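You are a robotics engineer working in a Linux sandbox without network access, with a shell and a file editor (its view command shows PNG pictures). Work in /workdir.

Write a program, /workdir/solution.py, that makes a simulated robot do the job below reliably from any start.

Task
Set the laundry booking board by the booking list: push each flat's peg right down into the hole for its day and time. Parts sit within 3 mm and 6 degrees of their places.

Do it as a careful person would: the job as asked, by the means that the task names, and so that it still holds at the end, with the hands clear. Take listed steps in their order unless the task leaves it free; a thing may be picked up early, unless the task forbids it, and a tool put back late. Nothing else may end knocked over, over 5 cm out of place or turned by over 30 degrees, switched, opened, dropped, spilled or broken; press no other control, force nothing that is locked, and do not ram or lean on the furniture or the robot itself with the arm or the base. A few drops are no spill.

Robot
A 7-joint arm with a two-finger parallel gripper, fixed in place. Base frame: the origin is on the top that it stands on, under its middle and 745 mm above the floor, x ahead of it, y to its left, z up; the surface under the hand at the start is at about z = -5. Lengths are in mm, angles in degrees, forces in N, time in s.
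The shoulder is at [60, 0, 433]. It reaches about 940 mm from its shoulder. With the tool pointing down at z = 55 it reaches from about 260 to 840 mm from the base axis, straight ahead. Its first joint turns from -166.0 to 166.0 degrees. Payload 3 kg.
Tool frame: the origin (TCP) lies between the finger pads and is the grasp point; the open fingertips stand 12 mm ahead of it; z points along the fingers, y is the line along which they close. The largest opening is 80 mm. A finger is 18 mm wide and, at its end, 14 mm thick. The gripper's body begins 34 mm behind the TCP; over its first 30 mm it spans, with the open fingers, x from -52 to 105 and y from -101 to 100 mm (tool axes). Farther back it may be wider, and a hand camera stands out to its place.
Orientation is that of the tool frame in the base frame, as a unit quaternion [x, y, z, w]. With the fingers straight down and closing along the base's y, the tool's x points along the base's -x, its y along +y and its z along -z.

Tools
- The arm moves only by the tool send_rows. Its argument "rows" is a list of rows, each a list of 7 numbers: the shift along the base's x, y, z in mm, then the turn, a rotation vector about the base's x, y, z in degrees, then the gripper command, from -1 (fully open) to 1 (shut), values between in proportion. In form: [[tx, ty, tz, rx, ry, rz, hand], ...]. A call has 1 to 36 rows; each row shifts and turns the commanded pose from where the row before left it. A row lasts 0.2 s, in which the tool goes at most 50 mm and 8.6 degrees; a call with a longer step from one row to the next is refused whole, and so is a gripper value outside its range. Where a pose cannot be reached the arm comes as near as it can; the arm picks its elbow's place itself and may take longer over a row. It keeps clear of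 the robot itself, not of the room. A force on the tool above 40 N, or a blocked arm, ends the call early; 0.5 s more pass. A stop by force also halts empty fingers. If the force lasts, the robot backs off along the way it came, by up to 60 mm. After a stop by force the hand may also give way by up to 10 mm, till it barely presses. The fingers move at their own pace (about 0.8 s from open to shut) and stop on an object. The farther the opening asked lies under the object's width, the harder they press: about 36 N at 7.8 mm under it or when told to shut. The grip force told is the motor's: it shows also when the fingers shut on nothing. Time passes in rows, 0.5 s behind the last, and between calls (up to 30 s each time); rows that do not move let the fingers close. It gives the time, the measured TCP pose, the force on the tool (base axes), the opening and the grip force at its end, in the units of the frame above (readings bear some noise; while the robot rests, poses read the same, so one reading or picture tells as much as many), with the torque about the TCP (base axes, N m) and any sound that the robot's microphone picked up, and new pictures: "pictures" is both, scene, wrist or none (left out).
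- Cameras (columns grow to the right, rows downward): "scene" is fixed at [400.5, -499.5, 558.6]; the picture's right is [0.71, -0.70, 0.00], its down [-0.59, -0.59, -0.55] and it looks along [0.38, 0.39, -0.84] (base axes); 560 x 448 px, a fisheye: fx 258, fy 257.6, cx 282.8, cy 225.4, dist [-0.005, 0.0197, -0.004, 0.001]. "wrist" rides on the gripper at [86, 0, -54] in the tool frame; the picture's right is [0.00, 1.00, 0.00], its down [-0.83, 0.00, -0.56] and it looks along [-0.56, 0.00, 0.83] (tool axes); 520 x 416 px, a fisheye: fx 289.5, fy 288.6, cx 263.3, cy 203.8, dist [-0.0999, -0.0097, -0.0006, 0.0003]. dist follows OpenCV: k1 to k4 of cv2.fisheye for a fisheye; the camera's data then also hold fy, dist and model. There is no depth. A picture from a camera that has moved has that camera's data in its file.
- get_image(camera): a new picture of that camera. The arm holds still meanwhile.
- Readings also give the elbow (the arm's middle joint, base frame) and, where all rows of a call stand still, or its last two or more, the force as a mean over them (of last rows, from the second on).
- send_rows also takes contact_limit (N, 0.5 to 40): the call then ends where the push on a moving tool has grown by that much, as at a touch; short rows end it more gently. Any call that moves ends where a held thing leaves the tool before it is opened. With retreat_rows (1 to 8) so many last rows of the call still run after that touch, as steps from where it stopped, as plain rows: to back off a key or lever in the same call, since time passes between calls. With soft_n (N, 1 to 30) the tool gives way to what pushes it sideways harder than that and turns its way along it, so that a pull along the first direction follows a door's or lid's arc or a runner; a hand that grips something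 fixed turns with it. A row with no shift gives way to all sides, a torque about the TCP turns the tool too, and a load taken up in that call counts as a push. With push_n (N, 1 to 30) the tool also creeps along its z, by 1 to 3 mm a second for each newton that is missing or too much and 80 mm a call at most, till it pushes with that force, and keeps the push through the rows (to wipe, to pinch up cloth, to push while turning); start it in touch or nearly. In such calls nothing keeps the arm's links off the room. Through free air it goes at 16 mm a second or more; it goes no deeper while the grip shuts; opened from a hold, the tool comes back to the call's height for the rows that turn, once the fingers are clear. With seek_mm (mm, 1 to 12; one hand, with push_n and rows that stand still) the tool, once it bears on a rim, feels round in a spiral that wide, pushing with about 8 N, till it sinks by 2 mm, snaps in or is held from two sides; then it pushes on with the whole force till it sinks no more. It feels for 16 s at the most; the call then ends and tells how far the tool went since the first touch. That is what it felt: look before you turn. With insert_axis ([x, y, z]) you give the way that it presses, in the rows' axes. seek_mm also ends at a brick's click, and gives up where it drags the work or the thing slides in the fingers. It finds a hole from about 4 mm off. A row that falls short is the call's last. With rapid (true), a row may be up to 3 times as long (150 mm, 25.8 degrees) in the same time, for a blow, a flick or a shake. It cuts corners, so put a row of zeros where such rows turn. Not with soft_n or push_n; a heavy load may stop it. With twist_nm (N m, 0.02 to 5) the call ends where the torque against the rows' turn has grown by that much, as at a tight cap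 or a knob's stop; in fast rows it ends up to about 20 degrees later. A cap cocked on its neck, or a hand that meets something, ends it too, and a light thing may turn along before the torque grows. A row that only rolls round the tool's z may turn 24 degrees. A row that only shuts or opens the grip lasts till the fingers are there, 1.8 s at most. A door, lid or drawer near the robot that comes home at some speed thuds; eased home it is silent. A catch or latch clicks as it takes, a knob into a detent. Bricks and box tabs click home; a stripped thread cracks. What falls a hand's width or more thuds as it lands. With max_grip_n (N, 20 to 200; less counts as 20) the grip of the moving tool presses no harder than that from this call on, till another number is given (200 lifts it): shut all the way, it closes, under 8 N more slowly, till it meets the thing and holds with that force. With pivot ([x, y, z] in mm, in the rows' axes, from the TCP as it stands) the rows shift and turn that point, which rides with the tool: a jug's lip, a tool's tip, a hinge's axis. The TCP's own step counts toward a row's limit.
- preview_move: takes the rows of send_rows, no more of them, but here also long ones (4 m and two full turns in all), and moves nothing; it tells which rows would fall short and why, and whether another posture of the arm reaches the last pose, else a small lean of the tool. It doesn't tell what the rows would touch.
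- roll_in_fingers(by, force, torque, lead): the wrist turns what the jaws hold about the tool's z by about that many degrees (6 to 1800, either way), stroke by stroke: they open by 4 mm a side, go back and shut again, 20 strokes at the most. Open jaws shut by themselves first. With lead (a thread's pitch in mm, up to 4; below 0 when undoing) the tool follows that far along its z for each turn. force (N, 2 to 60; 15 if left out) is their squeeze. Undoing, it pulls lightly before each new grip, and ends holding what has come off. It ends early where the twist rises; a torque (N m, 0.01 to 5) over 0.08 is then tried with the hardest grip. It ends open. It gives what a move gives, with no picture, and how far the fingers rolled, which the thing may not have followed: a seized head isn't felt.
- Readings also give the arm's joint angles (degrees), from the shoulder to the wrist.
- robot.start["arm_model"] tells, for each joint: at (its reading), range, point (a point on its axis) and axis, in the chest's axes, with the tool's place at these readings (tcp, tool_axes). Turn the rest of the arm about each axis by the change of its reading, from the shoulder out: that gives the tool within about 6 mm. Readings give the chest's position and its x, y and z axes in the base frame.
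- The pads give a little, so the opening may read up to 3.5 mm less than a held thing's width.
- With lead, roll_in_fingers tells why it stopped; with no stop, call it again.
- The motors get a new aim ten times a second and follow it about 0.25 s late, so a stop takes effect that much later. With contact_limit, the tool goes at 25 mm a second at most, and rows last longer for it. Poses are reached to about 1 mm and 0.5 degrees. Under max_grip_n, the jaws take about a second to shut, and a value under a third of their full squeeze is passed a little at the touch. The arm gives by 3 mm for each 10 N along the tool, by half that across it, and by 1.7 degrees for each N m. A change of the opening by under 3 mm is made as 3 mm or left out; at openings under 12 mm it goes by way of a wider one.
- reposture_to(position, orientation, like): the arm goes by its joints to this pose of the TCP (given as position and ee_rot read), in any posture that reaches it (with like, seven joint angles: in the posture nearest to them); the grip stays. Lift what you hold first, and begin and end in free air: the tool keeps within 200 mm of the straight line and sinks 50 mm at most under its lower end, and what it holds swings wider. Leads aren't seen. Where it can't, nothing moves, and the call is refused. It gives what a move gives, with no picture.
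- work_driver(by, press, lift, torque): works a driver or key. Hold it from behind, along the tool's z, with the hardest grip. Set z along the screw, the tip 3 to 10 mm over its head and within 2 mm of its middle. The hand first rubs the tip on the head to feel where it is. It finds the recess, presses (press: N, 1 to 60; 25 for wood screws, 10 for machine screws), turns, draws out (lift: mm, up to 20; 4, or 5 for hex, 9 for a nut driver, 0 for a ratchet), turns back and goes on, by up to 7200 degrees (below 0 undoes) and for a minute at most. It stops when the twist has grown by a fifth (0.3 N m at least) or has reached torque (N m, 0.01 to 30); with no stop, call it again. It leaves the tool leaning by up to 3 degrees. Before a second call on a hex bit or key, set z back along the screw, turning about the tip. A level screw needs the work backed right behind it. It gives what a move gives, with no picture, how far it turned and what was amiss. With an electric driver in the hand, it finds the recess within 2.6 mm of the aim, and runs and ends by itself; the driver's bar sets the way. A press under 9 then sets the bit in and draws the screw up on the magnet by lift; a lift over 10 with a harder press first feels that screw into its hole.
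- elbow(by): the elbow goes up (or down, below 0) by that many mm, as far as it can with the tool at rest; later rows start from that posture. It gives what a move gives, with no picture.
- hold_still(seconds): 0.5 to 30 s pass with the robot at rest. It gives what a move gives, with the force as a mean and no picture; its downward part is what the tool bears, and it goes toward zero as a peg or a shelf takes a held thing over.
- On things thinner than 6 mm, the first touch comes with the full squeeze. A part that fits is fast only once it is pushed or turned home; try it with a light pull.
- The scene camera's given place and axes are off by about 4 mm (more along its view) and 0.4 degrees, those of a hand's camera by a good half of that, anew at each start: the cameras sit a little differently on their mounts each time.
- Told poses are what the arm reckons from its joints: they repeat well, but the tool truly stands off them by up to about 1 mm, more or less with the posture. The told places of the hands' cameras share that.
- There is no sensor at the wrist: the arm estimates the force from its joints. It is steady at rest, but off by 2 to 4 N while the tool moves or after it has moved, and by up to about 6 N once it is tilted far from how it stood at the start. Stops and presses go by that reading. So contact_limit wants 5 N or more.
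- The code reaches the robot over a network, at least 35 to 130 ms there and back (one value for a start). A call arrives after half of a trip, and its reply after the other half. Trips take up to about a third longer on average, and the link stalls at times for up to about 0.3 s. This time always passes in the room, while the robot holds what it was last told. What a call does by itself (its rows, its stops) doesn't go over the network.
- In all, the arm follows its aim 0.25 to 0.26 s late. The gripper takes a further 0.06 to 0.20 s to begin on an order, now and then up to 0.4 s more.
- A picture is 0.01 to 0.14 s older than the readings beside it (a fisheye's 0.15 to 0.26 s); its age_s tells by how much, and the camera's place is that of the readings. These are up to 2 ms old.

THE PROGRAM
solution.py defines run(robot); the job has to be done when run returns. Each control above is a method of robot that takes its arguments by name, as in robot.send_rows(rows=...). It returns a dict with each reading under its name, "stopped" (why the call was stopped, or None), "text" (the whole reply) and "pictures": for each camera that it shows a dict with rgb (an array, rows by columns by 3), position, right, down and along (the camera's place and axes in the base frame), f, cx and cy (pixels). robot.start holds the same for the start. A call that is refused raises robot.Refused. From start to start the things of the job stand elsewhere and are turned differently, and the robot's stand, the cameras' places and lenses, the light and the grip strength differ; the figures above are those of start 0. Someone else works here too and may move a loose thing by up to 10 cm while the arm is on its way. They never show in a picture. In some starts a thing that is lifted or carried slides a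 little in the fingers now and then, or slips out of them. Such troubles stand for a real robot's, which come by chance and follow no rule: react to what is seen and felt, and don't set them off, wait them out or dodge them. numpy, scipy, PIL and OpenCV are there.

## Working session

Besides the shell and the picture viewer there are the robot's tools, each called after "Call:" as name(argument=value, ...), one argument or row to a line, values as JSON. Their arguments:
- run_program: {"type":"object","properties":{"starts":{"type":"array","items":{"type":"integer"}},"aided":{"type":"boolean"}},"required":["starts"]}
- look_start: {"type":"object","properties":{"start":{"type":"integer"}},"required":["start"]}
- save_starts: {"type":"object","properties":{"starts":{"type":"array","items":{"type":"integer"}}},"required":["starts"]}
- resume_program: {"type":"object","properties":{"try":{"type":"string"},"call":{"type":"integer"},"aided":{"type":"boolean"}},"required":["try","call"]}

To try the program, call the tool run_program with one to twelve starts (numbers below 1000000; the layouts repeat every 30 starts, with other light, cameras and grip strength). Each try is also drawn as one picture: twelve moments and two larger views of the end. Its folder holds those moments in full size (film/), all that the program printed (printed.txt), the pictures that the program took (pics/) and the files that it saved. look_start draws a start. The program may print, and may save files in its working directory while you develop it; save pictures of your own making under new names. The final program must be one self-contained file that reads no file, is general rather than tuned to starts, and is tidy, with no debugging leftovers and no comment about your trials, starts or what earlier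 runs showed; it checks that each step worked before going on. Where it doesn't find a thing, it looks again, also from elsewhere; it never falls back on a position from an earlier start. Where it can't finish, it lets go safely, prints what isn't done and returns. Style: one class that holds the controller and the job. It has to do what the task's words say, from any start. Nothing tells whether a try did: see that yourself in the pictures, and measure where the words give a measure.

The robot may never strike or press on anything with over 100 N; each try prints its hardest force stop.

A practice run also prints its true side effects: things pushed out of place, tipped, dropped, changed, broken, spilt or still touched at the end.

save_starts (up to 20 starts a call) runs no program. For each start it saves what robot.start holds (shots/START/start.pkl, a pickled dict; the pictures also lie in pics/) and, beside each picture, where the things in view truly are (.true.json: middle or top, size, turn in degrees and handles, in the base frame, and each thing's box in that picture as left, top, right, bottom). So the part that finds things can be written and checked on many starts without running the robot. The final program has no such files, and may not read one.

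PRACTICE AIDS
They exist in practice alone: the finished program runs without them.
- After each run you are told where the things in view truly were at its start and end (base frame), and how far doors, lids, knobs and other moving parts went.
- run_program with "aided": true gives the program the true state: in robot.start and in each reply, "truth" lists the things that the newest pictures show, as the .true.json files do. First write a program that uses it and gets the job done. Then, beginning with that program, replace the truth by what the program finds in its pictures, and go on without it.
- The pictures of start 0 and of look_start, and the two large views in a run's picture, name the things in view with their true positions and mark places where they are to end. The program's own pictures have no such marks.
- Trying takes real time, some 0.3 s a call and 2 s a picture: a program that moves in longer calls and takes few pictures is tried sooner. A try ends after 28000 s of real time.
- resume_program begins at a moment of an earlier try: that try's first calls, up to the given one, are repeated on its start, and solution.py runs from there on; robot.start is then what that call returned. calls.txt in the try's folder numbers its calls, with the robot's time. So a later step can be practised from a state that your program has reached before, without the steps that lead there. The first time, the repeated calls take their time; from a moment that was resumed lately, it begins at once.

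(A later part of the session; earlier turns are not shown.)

```bash
cd /workdir; cat src/60_job.py; cat dev_tail.py; cat show.py
```

```text
    # ------------------------------------------------------------------------------------------ picking

    def seat(self, flat):
        """Where the middle of a flat's peg's head is when it is right down in its hole."""
        return to_world(self.board, HOLES[self.holes[flat]] + HEAD_HALF * UP)

    def seated(self):
        return [flat for flat, peg in self.pegs.items()
                if np.linalg.norm(peg.place - self.seat(flat)) < 4 and peg.axis[2] > 0.99]

    def approach_gap(self, grips, openings):
        """The least room that the open hand has on its way down to each of these grasps."""
        grips, openings = np.array(grips), np.array(openings)
        gaps = self.hand_gap(grips, openings, part=slice(-len(HAND_BODY)))
        for height in (0, 10, 24):
            free = gaps > 0
            if free.any():
                above = [shifted(grip, height * UP) for grip in grips[free]]
                gaps[free] = np.minimum(gaps[free], self.hand_gap(above, openings[free]))
        return gaps

    def plan_pick(self, flat):
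        """The grasps of a peg that the room about it and the arm allow, best first."""
        peg, found = self.pegs[flat], []
        grasps = square_grasps(peg) + (skew_grasps(peg) if abs(peg.axis[2]) < 0.2 else [])
        grasps.sort(key=lambda grasp: grasp.cost)
        for first in range(0, len(grasps), 60):
            group, options, spares = grasps[first:first + 60], [], np.array([14, 9, 6])
            if found and found[0].cost < group[0].cost + 30:
                break
            grips, widths = [grasp.grip for grasp in group], np.array([grasp.width for grasp in group])
            gaps = np.array([self.approach_gap(grips, widths + spare) for spare in spares])
            for grasp, gap, spare in zip(group, gaps.max(0), spares[gaps.argmax(0)]):
                if gap > 1.2:
                    cost = grasp.cost + 60 / gap + 160 / gap ** 3 + 6 * self.failures[flat] * self.random.random()
                    options.append(changed(grasp, cost=cost, gap=gap, opening=grasp.width + spare,
                                           pose=shifted(grasp.grip, HOVER * UP), descent=HOVER))
            found = sorted(found + self.ranked(options), key=lambda option: option.cost)
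        return found

    def pick(self, flat):
        """Takes a peg and lifts it. Returns whether it is in the fingers."""
        if self.pegs[flat].axis[2] < 0.97 or self.failures[flat]:
            view = self.look_at(self.pegs[flat].place, 210)
            if view is not None and not self.confirm(flat, view):
                return False
        planned, grasp = self.pegs[flat], self.go_to_best(self.plan_pick(flat))
        if grasp is None:
            return False
        self.set_opening(grasp.opening)
        view = self.picture()
        in_view = in_sight(view, peg_points(planned), self.solids).mean() > 0.45 or planned.axis[2] > 0.97
        if in_view and not self.confirm(flat, view):
            return False
        peg = self.pegs[flat]
        turn = flat_pose(0, 0, 0, 0 if abs(peg.axis[2]) > 0.97 else bearing(peg.axis) - bearing(planned.axis))
        grip = shifted(turn @ shifted(grasp.grip, -planned.place), peg.place)
        if angle_between(peg.axis, planned.axis) > 12 or np.linalg.norm(peg.place - planned.place) > 12 \
                or self.approach_gap([grip], [grasp.opening])[0] < min(grasp.gap - 1, 2):
            return False
        self.glide([(shifted(grip, (HOVER - 6) * UP), 50)])
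        if self.glide([(shifted(grip, 8 * UP), 25), (grip, 15)], contact_limit=TOUCH):
            self.set_opening(0)
            if self.holds_something() and (not is_square(grasp.load) or abs(self.opening - grasp.width) < 4.5):
                self.load, self.grasp = grasp.load, grasp
                del self.pegs[flat]
                self.rise()
                return self.check_load(flat, GRASPED) is not None
            self.set_opening(grasp.opening)
        self.rise(max(grip[2, 3] + HOVER - self.pose[2, 3], 1))
        self.in_doubt = True
        return False

    # ------------------------------------------------------------------------------------------ setting down

    def free_spots(self, count=10):
        """Spots of bare table within easy reach, the nearest and roomiest first, each with a cost."""
        points = plane_points(self.map, MAP_X[::5], MAP_Y[::5]).reshape(-1, 3) * [1, 1, 0] + self.table_z * UP
        room = np.minimum(self.distances(points + 140 * UP) - 45, -self.beyond_table(points) - 45)
        for pose, size in self.boxes + [(self.list, LIST_SIZE)]:
            room = np.minimum(room, box_distance(points, pose, size))
        for peg in self.pegs.values():
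            room = np.minimum(room, np.linalg.norm((points - peg.place)[:, :2], axis=1) - 25)
        room = np.minimum(room, stand_distance(points + 88 * UP))
        reach = np.linalg.norm((points - SHOULDER)[:, :2], axis=1)
        cost = (0.04 * np.linalg.norm((points - self.pose[:3, 3])[:, :2], axis=1) + 0.4 * np.maximum(100 - room, 0)
                + 0.12 * np.maximum(np.abs(reach - 470) - 70, 0) + 0.1 * np.maximum(170 + self.beyond_table(points), 0))
        spots = []
        for k in np.argsort(cost):
            if room[k] > 50 and all(np.linalg.norm(points[k] - spot) > 70 for spot, _ in spots):
                spots.append((points[k], cost[k]))
            if len(spots) == count:
                break
        return spots

    def plan_rest(self):
        """Where and how the held peg can be set on the table so that it is easy to take again, best first."""
        opening, spots = self.opening + 12, self.free_spots()
        for way in ways_down(self.load, opening):
            options = []
            for (spot, cost), yaw in itertools.product(spots, range(0, 360, 20)):
                grip = shifted(rest_pose(self.load, yaw, way.lean), spot)
                options.append(SimpleNamespace(grip=grip, yaw=yaw, spot=spot, lean=way.lean, cost=cost,
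                                               pose=shifted(grip, 40 * UP), descent=40.0))
            raised = [shifted(option.grip, 6 * UP) for option in options]
            options = [option for option, gap in zip(options, self.hand_gap(raised, opening)) if gap > 7.4]
            options = [option for option in self.ranked(options) if self.easy_to_take(carried(option.grip, self.load))]
            if options:
                return options
        return []

    def easy_to_take(self, peg):
        if abs(peg.axis[2]) > 0.7:
            return True
        for yaw, tilt in ((bearing(-peg.axis), 51), (bearing(peg.axis), -32)):
            grip = make_pose(peg.place + 9 * UP, tool_axes(yaw, tilt))
            if self.hand_gap([grip], 44)[0] > 4 and self.best_posture(shifted(grip, HOVER * UP), HOVER) is not None:
                return True
        return False

    def set_down(self, flat):
        """Sets the held peg on bare table, as near to upright as the grasp allows, and finds it there."""
        for _ in range(3):
            rest = self.go_to_best(self.plan_rest())
            if self.check_load(flat, CARRIED) is None:
                return
            if rest is not None and any(way.lean == rest.lean for way in ways_down(self.load, self.opening + 12)):
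                break
        else:
            self.leave_safely()
            return
        grip = shifted(rest_pose(self.load, rest.yaw, rest.lean), rest.spot)
        self.glide([(shifted(grip, 30 * UP), 50)])
        self.glide([(shifted(grip, 4 * UP), 25), (shifted(grip, -0.6 * UP), 6)], contact_limit=TOUCH)
        self.let_go(flat, 12)

    def let_go(self, flat, by):
        """Opens the fingers, takes the hand off the peg, and looks whether the peg has stayed."""
        peg = carried(self.pose, self.load)
        self.set_opening(max(self.opening, self.grasp.width) + by)
        self.load = None
        self.rise()
        ground, upright = self.table_z + max(self.ground(peg.place[None])[0], 0), abs(peg.axis[2]) > 0.7
        if upright:
            height = HEAD_HALF if peg.axis[2] < 0 or self.hole_at(peg.place) is not None else HEAD_HALF + STEM_LENGTH
            self.pegs[flat] = make_peg([*peg.place[:2], ground + height], peg.axis * UP)
        else:
            self.pegs[flat] = make_peg([*peg.place[:2], ground + HEAD_RADIUS], peg.axis * [1, 1, 0])
        self.confirm(flat, self.picture())

    def leave_safely(self):
        """Puts a peg that is still held back where it was taken, and takes the hand up."""
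        if self.load is not None and self.holds_something():
            self.go_to_best([self.grasp])
            drop = self.pose[2, 3] - self.grasp.grip[2, 3]
            self.glide([(shifted(self.pose, -drop * UP), 20)], contact_limit=TOUCH)
            self.set_opening(self.opening + 9)
        self.load, self.in_doubt = None, True
        self.rise(max(self.table_z + 130 - self.pose[2, 3], 1))

    # ------------------------------------------------------------------------------------------ pushing in

    def plan_insertion(self, flat):
        hole, options = self.seat(flat) - HEAD_HALF * UP, []
        for yaw in range(0, 360, 10):
            grip = shifted(rest_pose(self.load, yaw, 0), hole - STEM_LENGTH * UP)
            camera = to_local(self.board, to_world(grip, [55, 0, 0]))
            in_view = (np.linalg.norm((HOLES - camera)[:, :2], axis=1) < 80).sum()
            gap = self.hand_gap([shifted(grip, 5 * UP), grip], self.opening + 9)
            if gap[1] > 0.5 and gap[0] > 2.5:
                options.append(SimpleNamespace(yaw=yaw, cost=40 / gap[0] + 12 / (1 + in_view),
                                               pose=shifted(grip, (HOVER + 2) * UP), descent=HOVER + 2))
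        return self.ranked(options)

    def depth(self):
        """How far the held peg's stem reaches under the board's top."""
        return self.board[2, 3] + BOARD_SIZE[2] + HEAD_HALF + STEM_LENGTH - carried(self.pose, self.load).place[2]

    def push_home(self):
        """Presses a peg on that has not come right down, feeling for the hole if it bears on the rim.

        Returns whether it went in.
        """
        for _ in range(4):
            before = self.depth()
            if before > STEM_LENGTH - 1.5:
                break
            feel = {"seek_mm": 5} if before < 4 else {}
            self.state = self.robot.send_rows(rows=[[0, 0, 0, 0, 0, 0, self.fingers]] * 8, push_n=PUSH,
                                              insert_axis=[0, 0, -1], **feel)
            if not self.holds_something() or self.depth() < before + 1:
                break
        return self.depth() > STEM_LENGTH / 2

    def insert(self, flat):
        """Pushes the held peg right down into its hole and lets go. Where that fails, the peg may still be held."""
        for _ in range(3):
            above = self.go_to_best(self.plan_insertion(flat)) if fits_hole(self.load) else None
            view = self.check_load(flat, CARRIED)
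            if view is None or above is None or not fits_hole(self.load):
                return
            board, _, count = fit_board([view], self.board, self.mount, 5)
            hole = to_world(board, HOLES[self.holes[flat]])
            if count < 2 or (in_sight(view, circle(hole, UP, 14, 12), []).all()
                             and self.holes[flat] not in spot_holes(view, board, 3)[0]):
                self.in_doubt = True
                return
            entry = shifted(rest_pose(self.load, above.yaw, 0), hole)
            self.glide([(shifted(entry, 24 * UP), 50)])
            legs = ((-2, 25), (5, 8), (STEM_LENGTH - 3, 20), (STEM_LENGTH + 4, 8))
            self.glide([(shifted(entry, -depth * UP), speed) for depth, speed in legs], contact_limit=TOUCH)
            if not self.holds_something() or (self.depth() > -4 and self.push_home()):
                self.let_go(flat, 9)
                return
            self.rise(self.depth() + 35)
        self.in_doubt = True

    # ------------------------------------------------------------------------------------------ the job

    def hole_is_free(self, flat):
        others = [peg for other, peg in self.pegs.items() if other != flat]
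        return all(np.linalg.norm((peg.place - self.seat(flat))[:2]) > 36 for peg in others)

    def next_flat(self):
        """The flat whose peg is to be moved next: one that can be taken and will not be in the way of another."""
        waiting = [flat for flat in self.pegs if flat not in self.seated() and self.failures[flat] < MOST_FAILURES]
        fallen = [flat for flat in waiting if self.pegs[flat].axis[2] < 0.97]

        def lateness(flat):
            others = [self.pegs[other] for other in fallen if other != flat]
            hinders = any(np.linalg.norm(peg.place - self.seat(flat)) < 130 for peg in others)
            return (self.failures[flat] + 2 * (not self.hole_is_free(flat)) + 0.5 * hinders + 0.25 * (flat in fallen)
                    + 1e-4 * np.linalg.norm(self.pegs[flat].place - self.pose[:3, 3]))

        return next((flat for flat in sorted(waiting, key=lateness) if self.plan_pick(flat)), None)

    def bring_home(self, flat):
        """Turns a peg upright step by step and pushes it into its hole. Returns whether it is there."""
        for _ in range(5):
            if not self.pick(flat):
                return False
            ready = fits_hole(self.load)
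            if ready and self.hole_is_free(flat):
                self.insert(flat)
            if self.load is not None:
                self.set_down(flat)
            if ready or self.in_doubt:
                break
        return flat in self.seated()

    def get_ready(self):
        """Finds the board and the list, measures the board, and reads the list."""
        pictures = self.state["pictures"]
        views = [make_view(pictures["scene"]), make_view(pictures["wrist"], self.pose, self.opening, self.mount)]
        self.rise(max(370 - self.pose[2, 3], 1))
        overview = self.find_board(views)
        list_view = self.find_list()
        self.unknown = 70.0
        self.read_list(list_view, self.calibrate([overview, list_view]))
        self.grey = table_colour(overview, self.board)

    def set_board(self):
        """Moves pegs until a look over the table shows them all in their holes, or three looks show nothing to do."""
        looks = 0
        for _ in range(160):
            flat = None if self.in_doubt else self.next_flat()
            if flat is not None:
                looks = 0
                if not self.bring_home(flat):
                    self.failures[flat] += 1
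            elif looks == 3 or (looks and len(self.seated()) == len(FLATS)):
                return
            else:
                self.survey(thorough=looks > 0)
                looks += 1
                self.in_doubt = looks < 3 and (len(self.pegs) < len(FLATS) or len(self.blocks) < BLOCK_COUNT)

    def run(self):
        try:
            self.get_ready()
            self.set_board()
        except Exception as trouble:  # whatever it is, the hand has to let go and get clear
            print("Stopped:", trouble)
        self.leave_safely()
        left = ", ".join(flat for flat in FLATS if flat not in self.seated())
        print(f"Not done: these pegs are not in their holes: {left}" if left else "The board is set by the list.")


def run(robot):
    BookingJob(robot).run()


# ---- development logging
import pickle, time, traceback
np.set_printoptions(precision=1, suppress=True, linewidth=200)
LOG = []; LINES = []; _print = print
def note(*a): LINES.append(' '.join(map(str, a)))
def _brief(v):
    if isinstance(v, SimpleNamespace):
        if hasattr(v, 'rgb'): return 'view'
        if hasattr(v, 'axis'): return f"peg{v.place}{np.round(v.axis * 100).astype(int)}" + (f" q{v.quality:.2f} e{v.evidence:.0f} l{v.length:.0f}" if hasattr(v, 'quality') else '')
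        return '{' + ' '.join(f"{k}={x:.1f}" for k, x in vars(v).items() if isinstance(x, (int, float, np.floating, np.integer))) + (f" tilt={np.degrees(np.arcsin(v.pose[2, 0])):.0f}" if hasattr(v, 'pose') else '') + '}'
    if isinstance(v, list): return f"[{len(v)}: {_brief(v[0]) if v else ''}]"
    return str(v)
DEPTH = [0]; STACK = []
def _wrap(name, after=None, quiet=False):
    f = getattr(BookingJob, name)
    def g(self, *a, **k):
        STACK.append(name + (':' + a[0] if a and isinstance(a[0], str) else ''))
        t = time.process_time()
        try: r = f(self, *a, **k)
        finally: tag = STACK.pop()
        if not quiet: note(' ' * len(STACK) + f"{self.state.get('time_s', 0):.0f}s p{len(LOG)} {tag} -> {_brief(r)}", after(self, r, *a) if after else '', f"cpu{time.process_time() - t:.0f}")
        return r
    setattr(BookingJob, name, g)
def _pegs(self, r, *a):
    return ''.join(f"\n      {f} {_brief(p)} board{to_local(self.board, p.place)}" for f, p in self.pegs.items()) + f"\n      missing {[f for f in FLATS if f not in self.pegs]} blocks {[to_local(self.board, b[:3, 3]) for b in self.blocks]}"
for n in ('find_board', 'find_list', 'read_list', 'pick', 'bring_home'): _wrap(n)
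for n in ('set_down', 'insert'): _wrap(n, quiet=True)
_wrap('push_home', lambda s, r: f'depth {s.depth():.1f}')
_gb = BookingJob.go_to_best
def _go(self, options):
    r = _gb(self, options)
    if r is None or hasattr(r, 'grip'): note(' ' * len(STACK) + 'go', len(options), _brief(r), f'hang {hang_of(r.load):.0f}' if hasattr(r, 'load') else '')
    return r
BookingJob.go_to_best = _go
_wrap('let_go', quiet=True)
_wrap('calibrate', lambda s, r, *a: f"z {s.table_z:.1f} mount {s.mount[:3, 3]}")
_wrap('survey', _pegs)
_wrap('confirm', lambda s, r, f, v: _brief(s.pegs.get(f)))
_check = BookingJob.check_load
def _check_load(self, flat, freedom):
    b = self.load; r = _check(self, flat, freedom); h = hang_of; l = self.load
    note(' ' * len(STACK) + f"p{len(LOG)} load {b.place} {h(b):.1f} -> " + ('LOST' if l is None else f"{l.place} {h(l):.1f} q{getattr(l, 'quality', 0):.2f}") + f" w{self.opening:.1f}")
    return r
BookingJob.check_load = _check_load
_picture = BookingJob.picture
def _pic(self):
    v = _picture(self)
    LOG.append(dict(tag='/'.join(STACK[-2:]), pic=LAST['pictures']['wrist'], truth=LAST.get('truth'), pose=self.pose, q=self.joints, width=self.opening, mount=self.mount, grey=self.grey, load=self.load,
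                    board=self.board, list=self.list, blocks=list(self.blocks), pegs=dict(self.pegs)))
    return v
BookingJob.picture = _pic
LAST = {}
CALLS = []; EVENTS = []
class _Robot:
    def __init__(self, robot):
        self._r = robot; self.start = robot.start; self.Refused = robot.Refused; self.q = robot.start['joint angles']; self.where = {}
    def __getattr__(self, name):
        def call(**k):
            try: o = getattr(self._r, name)(**k)
            except self.Refused as e:
                CALLS.append((name, k, self.q, None)); EVENTS.append('refused'); note('  REFUSED', len(CALLS), name, np.array(self.q), np.array(k.get('like', 0)), e); raise
            if name == 'get_image':
                LAST.clear(); LAST.update(o); return o
            CALLS.append((name, k, self.q, o['joint angles'], o['position'], o['ft_force'], o['width'], o['time_s'], '/'.join(STACK[-2:]), time.process_time()))
            if o.get('stopped') or o.get('sound'): note(' ' * len(STACK) + '  !', len(CALLS), name, {a: b for a, b in k.items() if a in ('push_n', 'seek_mm', 'contact_limit')}, str(o.get('stopped'))[:60], o.get('sound') or '', np.array(o['position']), np.array(o['ft_force']), o['width'])
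            if 'leant' in o['text']: note('  LEANT', len(CALLS), name, [l for l in o['text'].split('\n') if 'leant' in l], np.array(self.q), np.array(o['joint angles']), sorted(o)); EVENTS.append('leant')
            if o.get('sound'): EVENTS.append(str(o['sound'])[:30])
            if o.get('stopped') and not {'contact_limit', 'seek_mm'} & set(k): EVENTS.append(name[:4] + ':' + o['stopped'][:30])
            if 'like' in k and np.linalg.norm(np.diff(link_poses(np.array([k['like'], o['joint angles']]))[:, 3, :3, 3], axis=0)) > 45 and not o.get('stopped'): note('  OTHER POSTURE', len(CALLS), np.array(k['like']), np.array(o['joint angles']))
            if 'truth' in self.start and WATCH[0] <= len(LOG) <= WATCH[1]:
                for t in self._r.get_image(camera='scene')['truth']:
                    n, c = t['name'], np.array(t['centre'] + [t['yaw']])
                    if not n.endswith('peg') and np.abs(c - self.where.get(n, c)).max() > 0: note('  MOVED', n, self.where[n], c, len(CALLS), name, np.array(self.q), np.array(o['joint angles']))
                    self.where[n] = c
            self.q = o['joint angles']
            return o
        return call
WATCH = (-1, -1)
def run(robot):
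    wrapped_robot = _Robot(robot)
    if 'scene' not in robot.start.get('pictures', {}):
        wrapped_robot.start = {**robot.start, 'pictures': {c: robot.get_image(camera=c)['pictures'][c] for c in ('scene', 'wrist')}}
    job = BookingJob(wrapped_robot)
    if robot.start['time_s'] > 5: job.seated = lambda: BookingJob.seated(job) if job.board is not None else FLATS
    try: job.run()
    except Exception: print(traceback.format_exc())
    import resource; print('maxrss', resource.getrusage(0).ru_maxrss // 1024, 'cpu', time.process_time(), 'pictures', len(LOG), 'failures', {f: n for f, n in job.failures.items() if n}, 'surveys', job.surveys, 'events', {e: EVENTS.count(e) for e in EVENTS})
    pickle.dump(LOG, open('log.pkl', 'wb')); pickle.dump(CALLS, open('calls.pkl', 'wb'))

    open('log.txt', 'w').write('\n'.join(LINES) + '\n')
import sys,pickle,cv2,numpy as np
def sheet(ims,cols,name,scale=1):
    ims=[cv2.resize(i,None,fx=scale,fy=scale,interpolation=cv2.INTER_CUBIC) if scale!=1 else i for i in ims]
    h=max(i.shape[0] for i in ims);w=max(i.shape[1] for i in ims)
    rows=(len(ims)+cols-1)//cols
    S=np.zeros((rows*h,cols*w,3),np.uint8)
    for k,i in enumerate(ims):
        S[k//cols*h:k//cols*h+i.shape[0],k%cols*w:k%cols*w+i.shape[1]]=i if i.ndim==3 else i[...,None]
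    cv2.imwrite(name,S[:,:,::-1])
if __name__=='__main__':
    L=pickle.load(open(sys.argv[1],'rb'))
    idx=eval(sys.argv[2]) if len(sys.argv)>2 else range(len(L))
    cols=int(sys.argv[3]) if len(sys.argv)>3 else 3
    ims=[]
    for i in idx:
        im=L[i]['pic']['rgb'].copy(); cv2.putText(im,f"{i} {L[i].get('tag','')}",(5,20),0,0.6,(255,255,0),2); ims.append(im)
    sheet(ims,cols,'v/s.png',float(sys.argv[4]) if len(sys.argv)>4 else 1)
```

```bash
cd /workdir; ls runs | tail -30; grep -n "" runs/039_start1070/log.txt | sed -n '1,400p' | cut -c1-190 | awk 'NR>=1' | grep -v "^[0-9]*:      [a-z]* peg" | tail -130
```

```text
028_start241
028_start274
028_start305
028_start340
028_start373
028_start407
028_start440
028_start473
028_start505
028_start538
028_start546
028_start581
029_start440
029_start581
036_start1009
036_start1010
036_start1047
036_start1095
036_start1117
036_start440
037_start1095
038_start1095
039_start1024
039_start1028
039_start1038
039_start1039
039_start1057
039_start1070
039_start1075
039_start1083
131:  go 16 {width=26.0 cost=137.5 gap=6.1 opening=40.0 descent=55.0 tilt=-32} hang 58
132:  494s p74 confirm:pink -> True peg[502.5 206.6   8.4][-16  99   0] q0.79 e70 l126 cpu0
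133:    ! 260 send_rows {} stopped in row 4: the held thing left the tool; the commande  [502.2 210.4  71.1] [-0.4  1.7  0.5] 0.0
134:  p74 load [0.8 0.  8.9] 58.0 -> LOST w0.0
135: 501s p74 pick:pink -> False  cpu3
136:501s p74 bring_home:pink -> False  cpu3
137:532s p82 survey -> None 
148:      missing [] blocks [array([310.4,  -0.3,   0. ]), array([-296.4,  -33.7,    0. ])] cpu43
149:  565s p83 confirm:white -> True peg[306.3 146.6   5.4][   0    0 -100] q0.97 e75 l132 cpu0
150:  go 9 {width=16.0 cost=235.5 gap=4.9 opening=30.0 descent=55.0 tilt=62} hang -118
151:  570s p84 confirm:white -> True peg[306.2 147.    5.4][   0    0 -100] q0.97 e70 l123 cpu0
152:  p85 load [-21.9   0.   18.4] -118.0 -> [-21.6  -0.3  18.5] -118.0 q0.49 w15.6
153: 576s p85 pick:white -> True  cpu2
154:  go 14 {yaw=160.0 lean=90.0 cost=38.3 descent=40.0 tilt=-28} 
155:  p86 load [-21.6  -0.3  18.5] -118.0 -> [-21.6  -0.5  18.7] -118.0 q0.43 w15.6
156:   588s p87 confirm:white -> True peg[498.5 296.4   8.4][ 94 -35   0] q0.86 e57 l124 cpu0
157:  593s p88 confirm:white -> True peg[498.3 298.5   8.4][ 94 -35   0] q0.94 e81 l150 cpu0
158:  go 9 {width=26.0 cost=139.0 gap=6.1 opening=40.0 descent=55.0 tilt=-32} hang 58
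159:  606s p89 confirm:white -> True peg[499.2 297.9   8.4][ 93 -36   0] q0.74 e62 l127 cpu0
160:    ! 316 send_rows {} stopped in row 4: the held thing left the tool; the commande  [502.8 296.1  71.9] [-0.8  0.6 -0.8] 0.0
161:  p89 load [0.8 0.  8.9] 58.0 -> LOST w0.0
162: 613s p89 pick:white -> False  cpu2
163:613s p89 bring_home:white -> False  cpu5
164:639s p97 survey -> None 
174:      missing ['black'] blocks [array([310.3,  -0.2,   0. ]), array([-295.7,  -34.7,    0. ])] cpu41
175: 732s p112 find_list -> view  cpu3
176:732s p112 survey -> None 
187:      missing [] blocks [array([-296.3,  -34.4,    0. ]), array([309.4,   0.3,   0. ])] cpu54
188:  768s p113 confirm:black -> False None cpu0
189: 768s p113 pick:black -> False  cpu1
190:768s p113 bring_home:black -> False  cpu1
191:797s p121 survey -> None 
202:      missing [] blocks [array([309.2,  -0.1,   0. ]), array([-294.7,  -34.4,    0. ])] cpu48
203:  830s p122 confirm:pink -> True peg[522.9 201.8   8.4][ 48 -87   0] q0.91 e76 l150 cpu0
204:  go 21 {width=26.0 cost=228.0 gap=7.0 opening=40.0 descent=55.0 tilt=0} hang -90
205:  840s p123 confirm:pink -> True peg[523.2 200.1   8.4][ 49 -87   0] q0.95 e76 l138 cpu0
206:    ! 408 send_rows {} stopped in row 4: the held thing left the tool; the commande  [525.4 197.   69.4] [0.5 1.1 1.3] 0.0
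207:  p123 load [4. 0. 6.] -90.0 -> LOST w0.0
208: 847s p123 pick:pink -> False  cpu3
209:847s p123 bring_home:pink -> False  cpu3
210:871s p131 survey -> None 
221:      missing [] blocks [array([309.9,   1. ,   0. ]), array([-293.7,  -33.8,    0. ])] cpu31
222:  906s p132 confirm:white -> True peg[500.1 298.9   8.4][ 92 -39   0] q0.94 e81 l150 cpu0
223:  go 8 {width=26.0 cost=141.5 gap=6.1 opening=40.0 descent=55.0 tilt=-32} hang 58
224:  921s p133 confirm:white -> True peg[500.7 299.4   8.4][ 92 -40   0] q0.71 e59 l127 cpu0
225:    ! 442 send_rows {} stopped in row 4: the held thing left the tool; the commande  [500.5 299.1  71.1] [-1.4  0.3 -0.9] 0.0
226:  p133 load [4.2 0.  6.8] 58.0 -> LOST w0.0
227: 928s p133 pick:white -> False  cpu3
228:928s p133 bring_home:white -> False  cpu3
229:955s p141 survey -> None 
240:      missing [] blocks [array([-296.1,  -34.5,    0. ]), array([309.9,  -0.4,   0. ])] cpu38
241:  988s p142 confirm:black -> True peg[ 551.1 -427.1   19.3][-22  78  58] q0.49 e18 l347 cpu1
242:  go 0 None 
243: 988s p142 pick:black -> False  cpu2
244:988s p142 bring_home:black -> False  cpu2
245:  997s p143 confirm:pink -> True peg[551.4 185.5   5.4][   0    0 -100] q0.95 e73 l132 cpu0
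246:  go 5 {width=16.0 cost=240.7 gap=4.9 opening=30.0 descent=55.0 tilt=62} hang -118
247:  1002s p144 confirm:pink -> False None cpu0
248: 1002s p144 pick:pink -> False  cpu1
249:1002s p144 bring_home:pink -> False  cpu1
250: 1038s p153 find_list -> view  cpu3
251:1038s p153 survey -> None 
262:      missing [] blocks [array([-295.7,  -34.6,    0. ]), array([309.4,   0.5,   0. ])] cpu48
263:  1073s p154 confirm:white -> True peg[504.9 297.3   8.4][ 92 -40   0] q0.94 e82 l150 cpu0
264:  go 8 {width=26.0 cost=150.7 gap=4.2 opening=40.0 descent=55.0 tilt=51} hang -39
265:  1090s p155 confirm:white -> True peg[504.9 296.9   8.4][ 92 -39   0] q0.95 e84 l152 cpu0
266:  p156 load [-4.7  0.   3.8] -39.0 -> [-5.  -0.2  3.8] -39.0 q0.68 w24.8
267: 1096s p156 pick:white -> True  cpu3
268:  go 39 {yaw=20.0 lean=0.0 cost=23.2 descent=40.0 tilt=-39} 
269:  p157 load [-5.  -0.2  3.8] -39.0 -> [-7.4 -0.2  5.7] -34.6 q0.56 w24.8
270:   1116s p158 confirm:white -> True peg[471.  273.2  27.4][  0   0 100] q0.80 e59 l147 cpu0
271:  1125s p159 confirm:white -> True peg[470.1 271.5  27.4][  0   0 100] q0.96 e66 l82 cpu0
272:  go 21 {width=26.0 cost=17.4 gap=7.0 opening=40.0 descent=55.0 tilt=0} hang 0
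273:  1130s p160 confirm:white -> True peg[470.  271.5  27.4][  0   0 100] q0.79 e71 l132 cpu0
274:  p161 load [0. 0. 5.] 0.0 -> [-0.8  0.2  4.9] 0.0 q0.70 w24.8
275: 1137s p161 pick:white -> True  cpu2
276:  p162 load [-0.8  0.2  4.9] 0.0 -> [-0.8  0.1  5.3] 0.0 q0.66 w24.8
277:    ! 541 send_rows {'contact_limit': 8.0} stopped in row 19: the force on the tool changed by as much   [452.3 -40.1  41.9] [-0.6  1.9  2.1] 24.8
278:  1148s p162 push_home -> True depth 22.8 cpu0
279:   1150s p163 confirm:white -> True peg[451.5 -39.9  37.4][  0   0 100] q0.50 e50 l97 cpu0
280:1150s p163 bring_home:white -> True  cpu8
281:  1155s p164 confirm:black -> True peg[ 554.3 -428.9   27.4][  0   0 100] q0.38 e19 l82 cpu0
282:  go 9 {width=26.0 cost=37.3 gap=4.0 opening=40.0 descent=55.0 tilt=-12} hang -12
283:  1162s p165 confirm:black -> True peg[ 548.1 -426.3    5.4][   0    0 -100] q0.71 e26 l86 cpu0
284: 1162s p165 pick:black -> False  cpu2
285:1162s p165 bring_home:black -> False  cpu2
286:  1169s p166 confirm:pink -> True peg[609.6 248.6   5.4][   0    0 -100] q0.92 e68 l132 cpu0
287:  go 94 {width=16.0 cost=249.5 gap=4.9 opening=30.0 descent=55.0 tilt=62} hang -118
288:  1182s p167 confirm:pink -> True peg[609.3 248.7   5.4][   0    0 -100] q0.94 e66 l122 cpu0
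289:  p168 load [-22.8   0.   16.7] -118.0 -> [-22.2  -0.2  16.7] -118.0 q0.43 w15.8
290: 1189s p168 pick:pink -> True  cpu4
291:  go 33 {yaw=180.0 lean=95.0 cost=19.7 descent=40.0 tilt=-23} 
292:  p169 load [-22.2  -0.2  16.7] -118.0 -> [-22.2  -0.6  17.1] -118.0 q0.52 w15.8
293:   1201s p170 confirm:pink -> True peg[527.2 273.9   8.4][100   1   0] q0.93 e67 l127 cpu0
294:  1205s p171 confirm:pink -> True peg[527.9 274.3   8.4][100   0   0] q0.93 e80 l150 cpu0
295:  go 3 {width=26.0 cost=129.6 gap=6.2 opening=40.0 descent=55.0 tilt=51} hang -39
296:  1211s p172 confirm:pink -> True peg[528.  274.    8.4][100   0   0] q0.96 e84 l149 cpu0
297:  p173 load [-3.7  0.   8.1] -39.0 -> [-4.2 -0.4  8.1] -39.0 q0.78 w25.0
298: 1217s p173 pick:pink -> True  cpu3
299:  go 39 {yaw=0.0 lean=0.0 cost=19.6 descent=40.0 tilt=-39} 
300:  p174 load [-4.2 -0.4  8.1] -39.0 -> [-4.2 -0.5  7.7] -39.0 q0.69 w25.0
301:   1234s p175 confirm:pink -> True peg[530.6 266.9  27.4][  0   0 100] q0.70 e45 l147 cpu0
302:  1240s p176 confirm:pink -> True peg[528.3 269.4  27.4][  0   0 100] q0.97 e66 l82 cpu0
303:  go 19 {width=26.0 cost=17.6 gap=7.0 opening=40.0 descent=55.0 tilt=0} hang 0
304:  1245s p177 confirm:pink -> True peg[529.  268.5  27.4][  0   0 100] q0.77 e69 l132 cpu0
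305:  p178 load [ 0. -0.  5.] 0.0 -> [-0.5 -0.2  5. ] 0.0 q0.68 w25.0
306: 1252s p178 pick:pink -> True  cpu2
307:  p179 load [-0.5 -0.2  5. ] 0.0 -> [-0.5 -0.1  5.4] 0.0 q0.79 w25.0
308:    ! 610 send_rows {'contact_limit': 8.0} stopped in row 18: the force on the tool changed by as much   [560.4 -45.7  42.6] [-0.5  2.2  1.2] 25.0
309:  1260s p179 push_home -> True depth 22.2 cpu0
310:   1262s p180 confirm:pink -> True peg[559.6 -45.5  37.4][  0   0 100] q0.67 e66 l98 cpu0
311:1262s p180 bring_home:pink -> True  cpu12
312:  1266s p181 confirm:black -> True peg[ 550.1 -423.1   27.4][  0   0 100] q0.40 e20 l82 cpu0
313:  go 3 {width=26.0 cost=35.4 gap=4.8 opening=40.0 descent=55.0 tilt=0} hang 0
314:  1271s p182 confirm:black -> True peg[ 548.6 -425.2   27.4][  0   0 100] q0.36 e15 l114 cpu0
315:  p183 load [0. 0. 5.] 0.0 -> [0. 0. 5.] 0.0 q0.00 w24.8
316: 1277s p183 pick:black -> True  cpu2
317:  p184 load [0. 0. 5.] 0.0 -> [0. 0. 5.] 0.0 q0.00 w24.8
318:    ! 626 send_rows {'contact_limit': 8.0} stopped in row 19: the force on the tool changed by as much   [ 448.7 -131.9   42.7] [-1.4  1.4  1.4] 24.8
319:  1290s p184 push_home -> True depth 21.7 cpu0
320:   1292s p185 confirm:black -> True peg[ 451.9 -134.2   59.4][  0   0 100] q0.56 e42 l133 cpu0
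321:1292s p185 bring_home:black -> False  cpu4
322:  1300s p186 confirm:black -> True peg[ 447.3 -132.    37.4][  0   0 100] q0.11 e16 l82 cpu0
323:  go 7 {width=26.0 cost=31.3 gap=7.0 opening=40.0 descent=55.0 tilt=0} hang 0
324:  1309s p187 confirm:black -> True peg[ 447.1 -132.1   37.4][  0   0 100] q0.29 e29 l97 cpu0
325:    ! 641 send_rows {'contact_limit': 8.0} stopped in row 9: the force on the tool changed by as much a  [ 446.5 -132.    62.3] [0.  1.8 0.5] 39.8
326: 1314s p187 pick:black -> False  cpu3
327:1314s p187 bring_home:black -> False  cpu3
328:1340s p195 survey -> None 
339:      missing [] blocks [array([309.9,   0.6,   0. ]), array([-294.7,  -34.6,    0. ])] cpu57
```

```bash
cd /workdir; python show.py runs/039_start1070/log.pkl "[178,179,180,181,182,183,184,185,186]" 3; cat u1.py; cat u21.py; cat u26.py
```

```text
import sys,pickle,cv2,numpy as np
from solution import *
from show import sheet
def views(path):
    L=pickle.load(open(path,'rb')); 
    for e in L:
        v=make_view(e['pic'],e['pose'],e['width'],e['mount']); 
        if e['grey'] is not None: add_materials(v,e['grey'])
        e={**e,'view':v}
        yield e
def own_of(v): return SimpleNamespace(**{**vars(v),'pose':np.linalg.inv(v.tool)@v.pose})
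def crop(v,pegs,half=30,size=300,cols=((0,255,0),(255,0,255),(0,255,255))):
    c=pegs[0].place-8*pegs[0].axis; u=pixels(v,c); r=half*290/np.linalg.norm(v.pose[:3,3]-c); k=size/(2*r)
    M=np.array([[k,0,size/2-k*u[0]],[0,k,size/2-k*u[1]]]); im=cv2.warpAffine(np.uint8(v.rgb),M,(size,size),flags=cv2.INTER_CUBIC)
    for p,col in zip(pegs,cols):
        for q in pixels(v,peg_outline(p,v.pose[:3,3],0)[0])@M[:,:2].T+M[:,2]:
            cv2.circle(im,tuple(map(int,np.round(q))),1,col,-1)
    return im
if __name__=='__main__':
    ims=[]
    for i,e in enumerate(views(sys.argv[1])):
        if e['load'] is not None and 'pick' in e['tag']:
            im=crop(own_of(e['view']),[e['load']]); cv2.putText(im,str(i),(2,14),0,.5,(255,255,255)); ims.append(im)
    sheet(ims[:20],5,'v/s.png')
"""Replays surveys of dev logs: python u21.py LOGDIR [k ...]"""
import sys,pickle,time,importlib,numpy as np,os
S=importlib.import_module(os.environ.get('MOD','solution')); globals().update({k:v for k,v in vars(S).items() if not k.startswith('__')})
def surveys(L):
    out=[];cur=[]
    for i,e in enumerate(L):
        if e['tag'].startswith('survey') and (not cur or (len(cur)<8 or e['pegs'].keys()==L[cur[0]]['pegs'].keys() and all(e['pegs'][f].place[0]==L[cur[0]]['pegs'][f].place[0] for f in e['pegs']))): cur.append(i)
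        else:
            if cur: out.append(cur)
            cur=[i] if e['tag'].startswith('survey') else []
    return out+([cur] if cur else [])
def replay(L,idx,gain=1.0):
    e=L[idx[-1]]
    st={'position':e['pose'][:3,3],'ee_rot':Rotation.from_matrix(e['pose'][:3,:3]).as_quat(),'joint angles':e['q'],'width':e['width'],'pictures':{'wrist':e['pic']}}
    j=BookingJob(SimpleNamespace(start=st,Refused=Exception))
    for k in ('mount','grey','board','list','blocks'): setattr(j,k,e[k])
    j.pegs=dict(e['pegs']); j.grey=j.grey*gain
    j.table_z=j.board[2,3]; j.unknown=0.; j.holes=dict(zip(FLATS,[11,0,16,5,18,7,12,20,1,9]))
    def pic(p): return {**p,'rgb':np.uint8(np.clip(p['rgb']*gain,0,255))}
    j.views=[add_materials(make_view(pic(L[i]['pic']),L[i]['pose'],L[i]['width'],j.mount),j.grey) for i in idx]
    j.blocks=spot_blocks(j.views,j.board,j.solids[:1]+j.solids[-1:])
    j.map_table(j.views); j.find_pegs(j.views); return j
def brief(j):
    s=j.seated()
    return f"blocks {[np.round(b[:2,3]).astype(int).tolist() for b in j.blocks]} missing {[f for f in FLATS if f not in j.pegs]}\n   "+' '.join(f"{f}*e{p.evidence:.0f}" if f in s else f"{f}{np.round(p.place).astype(int).tolist()}a{p.axis[2]:.1f}e{p.evidence:.0f}".replace(' ','') for f in FLATS if f in j.pegs for p in [j.pegs[f]])
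if __name__=='__main__':
    L=pickle.load(open(sys.argv[1]+'/log.pkl','rb')); A=surveys(L)
    for k in map(int,sys.argv[2:] or [0,-1]):
        t=time.time(); j=replay(L,A[k],float(os.environ.get('GAIN',1))); print(k,A[k][0],len(A[k]),f'{time.time()-t:.0f}s',brief(j))
import glob,sys,os,pickle
from u21 import *
D=[d for d in sorted(glob.glob('runs/02[5-7]*')) if os.path.exists(d+'/log.pkl')][int(sys.argv[1])::2]
for d in D:
    L=pickle.load(open(d+'/log.pkl','rb')); A=surveys(L)
    for k in (0,len(A)-1) if A else ():
        j=replay(L,A[k])
        if k==0:
            old=L[A[0][-1]+1]['pegs']
            diff=[f"{f}:{np.round(j.pegs[f].place-old[f].place).tolist()}a{j.pegs[f].axis@old[f].axis:.1f}" for f in old if f in j.pegs and (np.linalg.norm(j.pegs[f].place-old[f].place)>3 or j.pegs[f].axis@old[f].axis<0.95)]
        else: diff=[f for f in FLATS if f not in j.seated()]
        print(d[5:],k,len(j.blocks),'missing',[f for f in FLATS if f not in j.pegs],diff,'min e',round(min(p.evidence for p in j.pegs.values())),flush=True)
    del L
```

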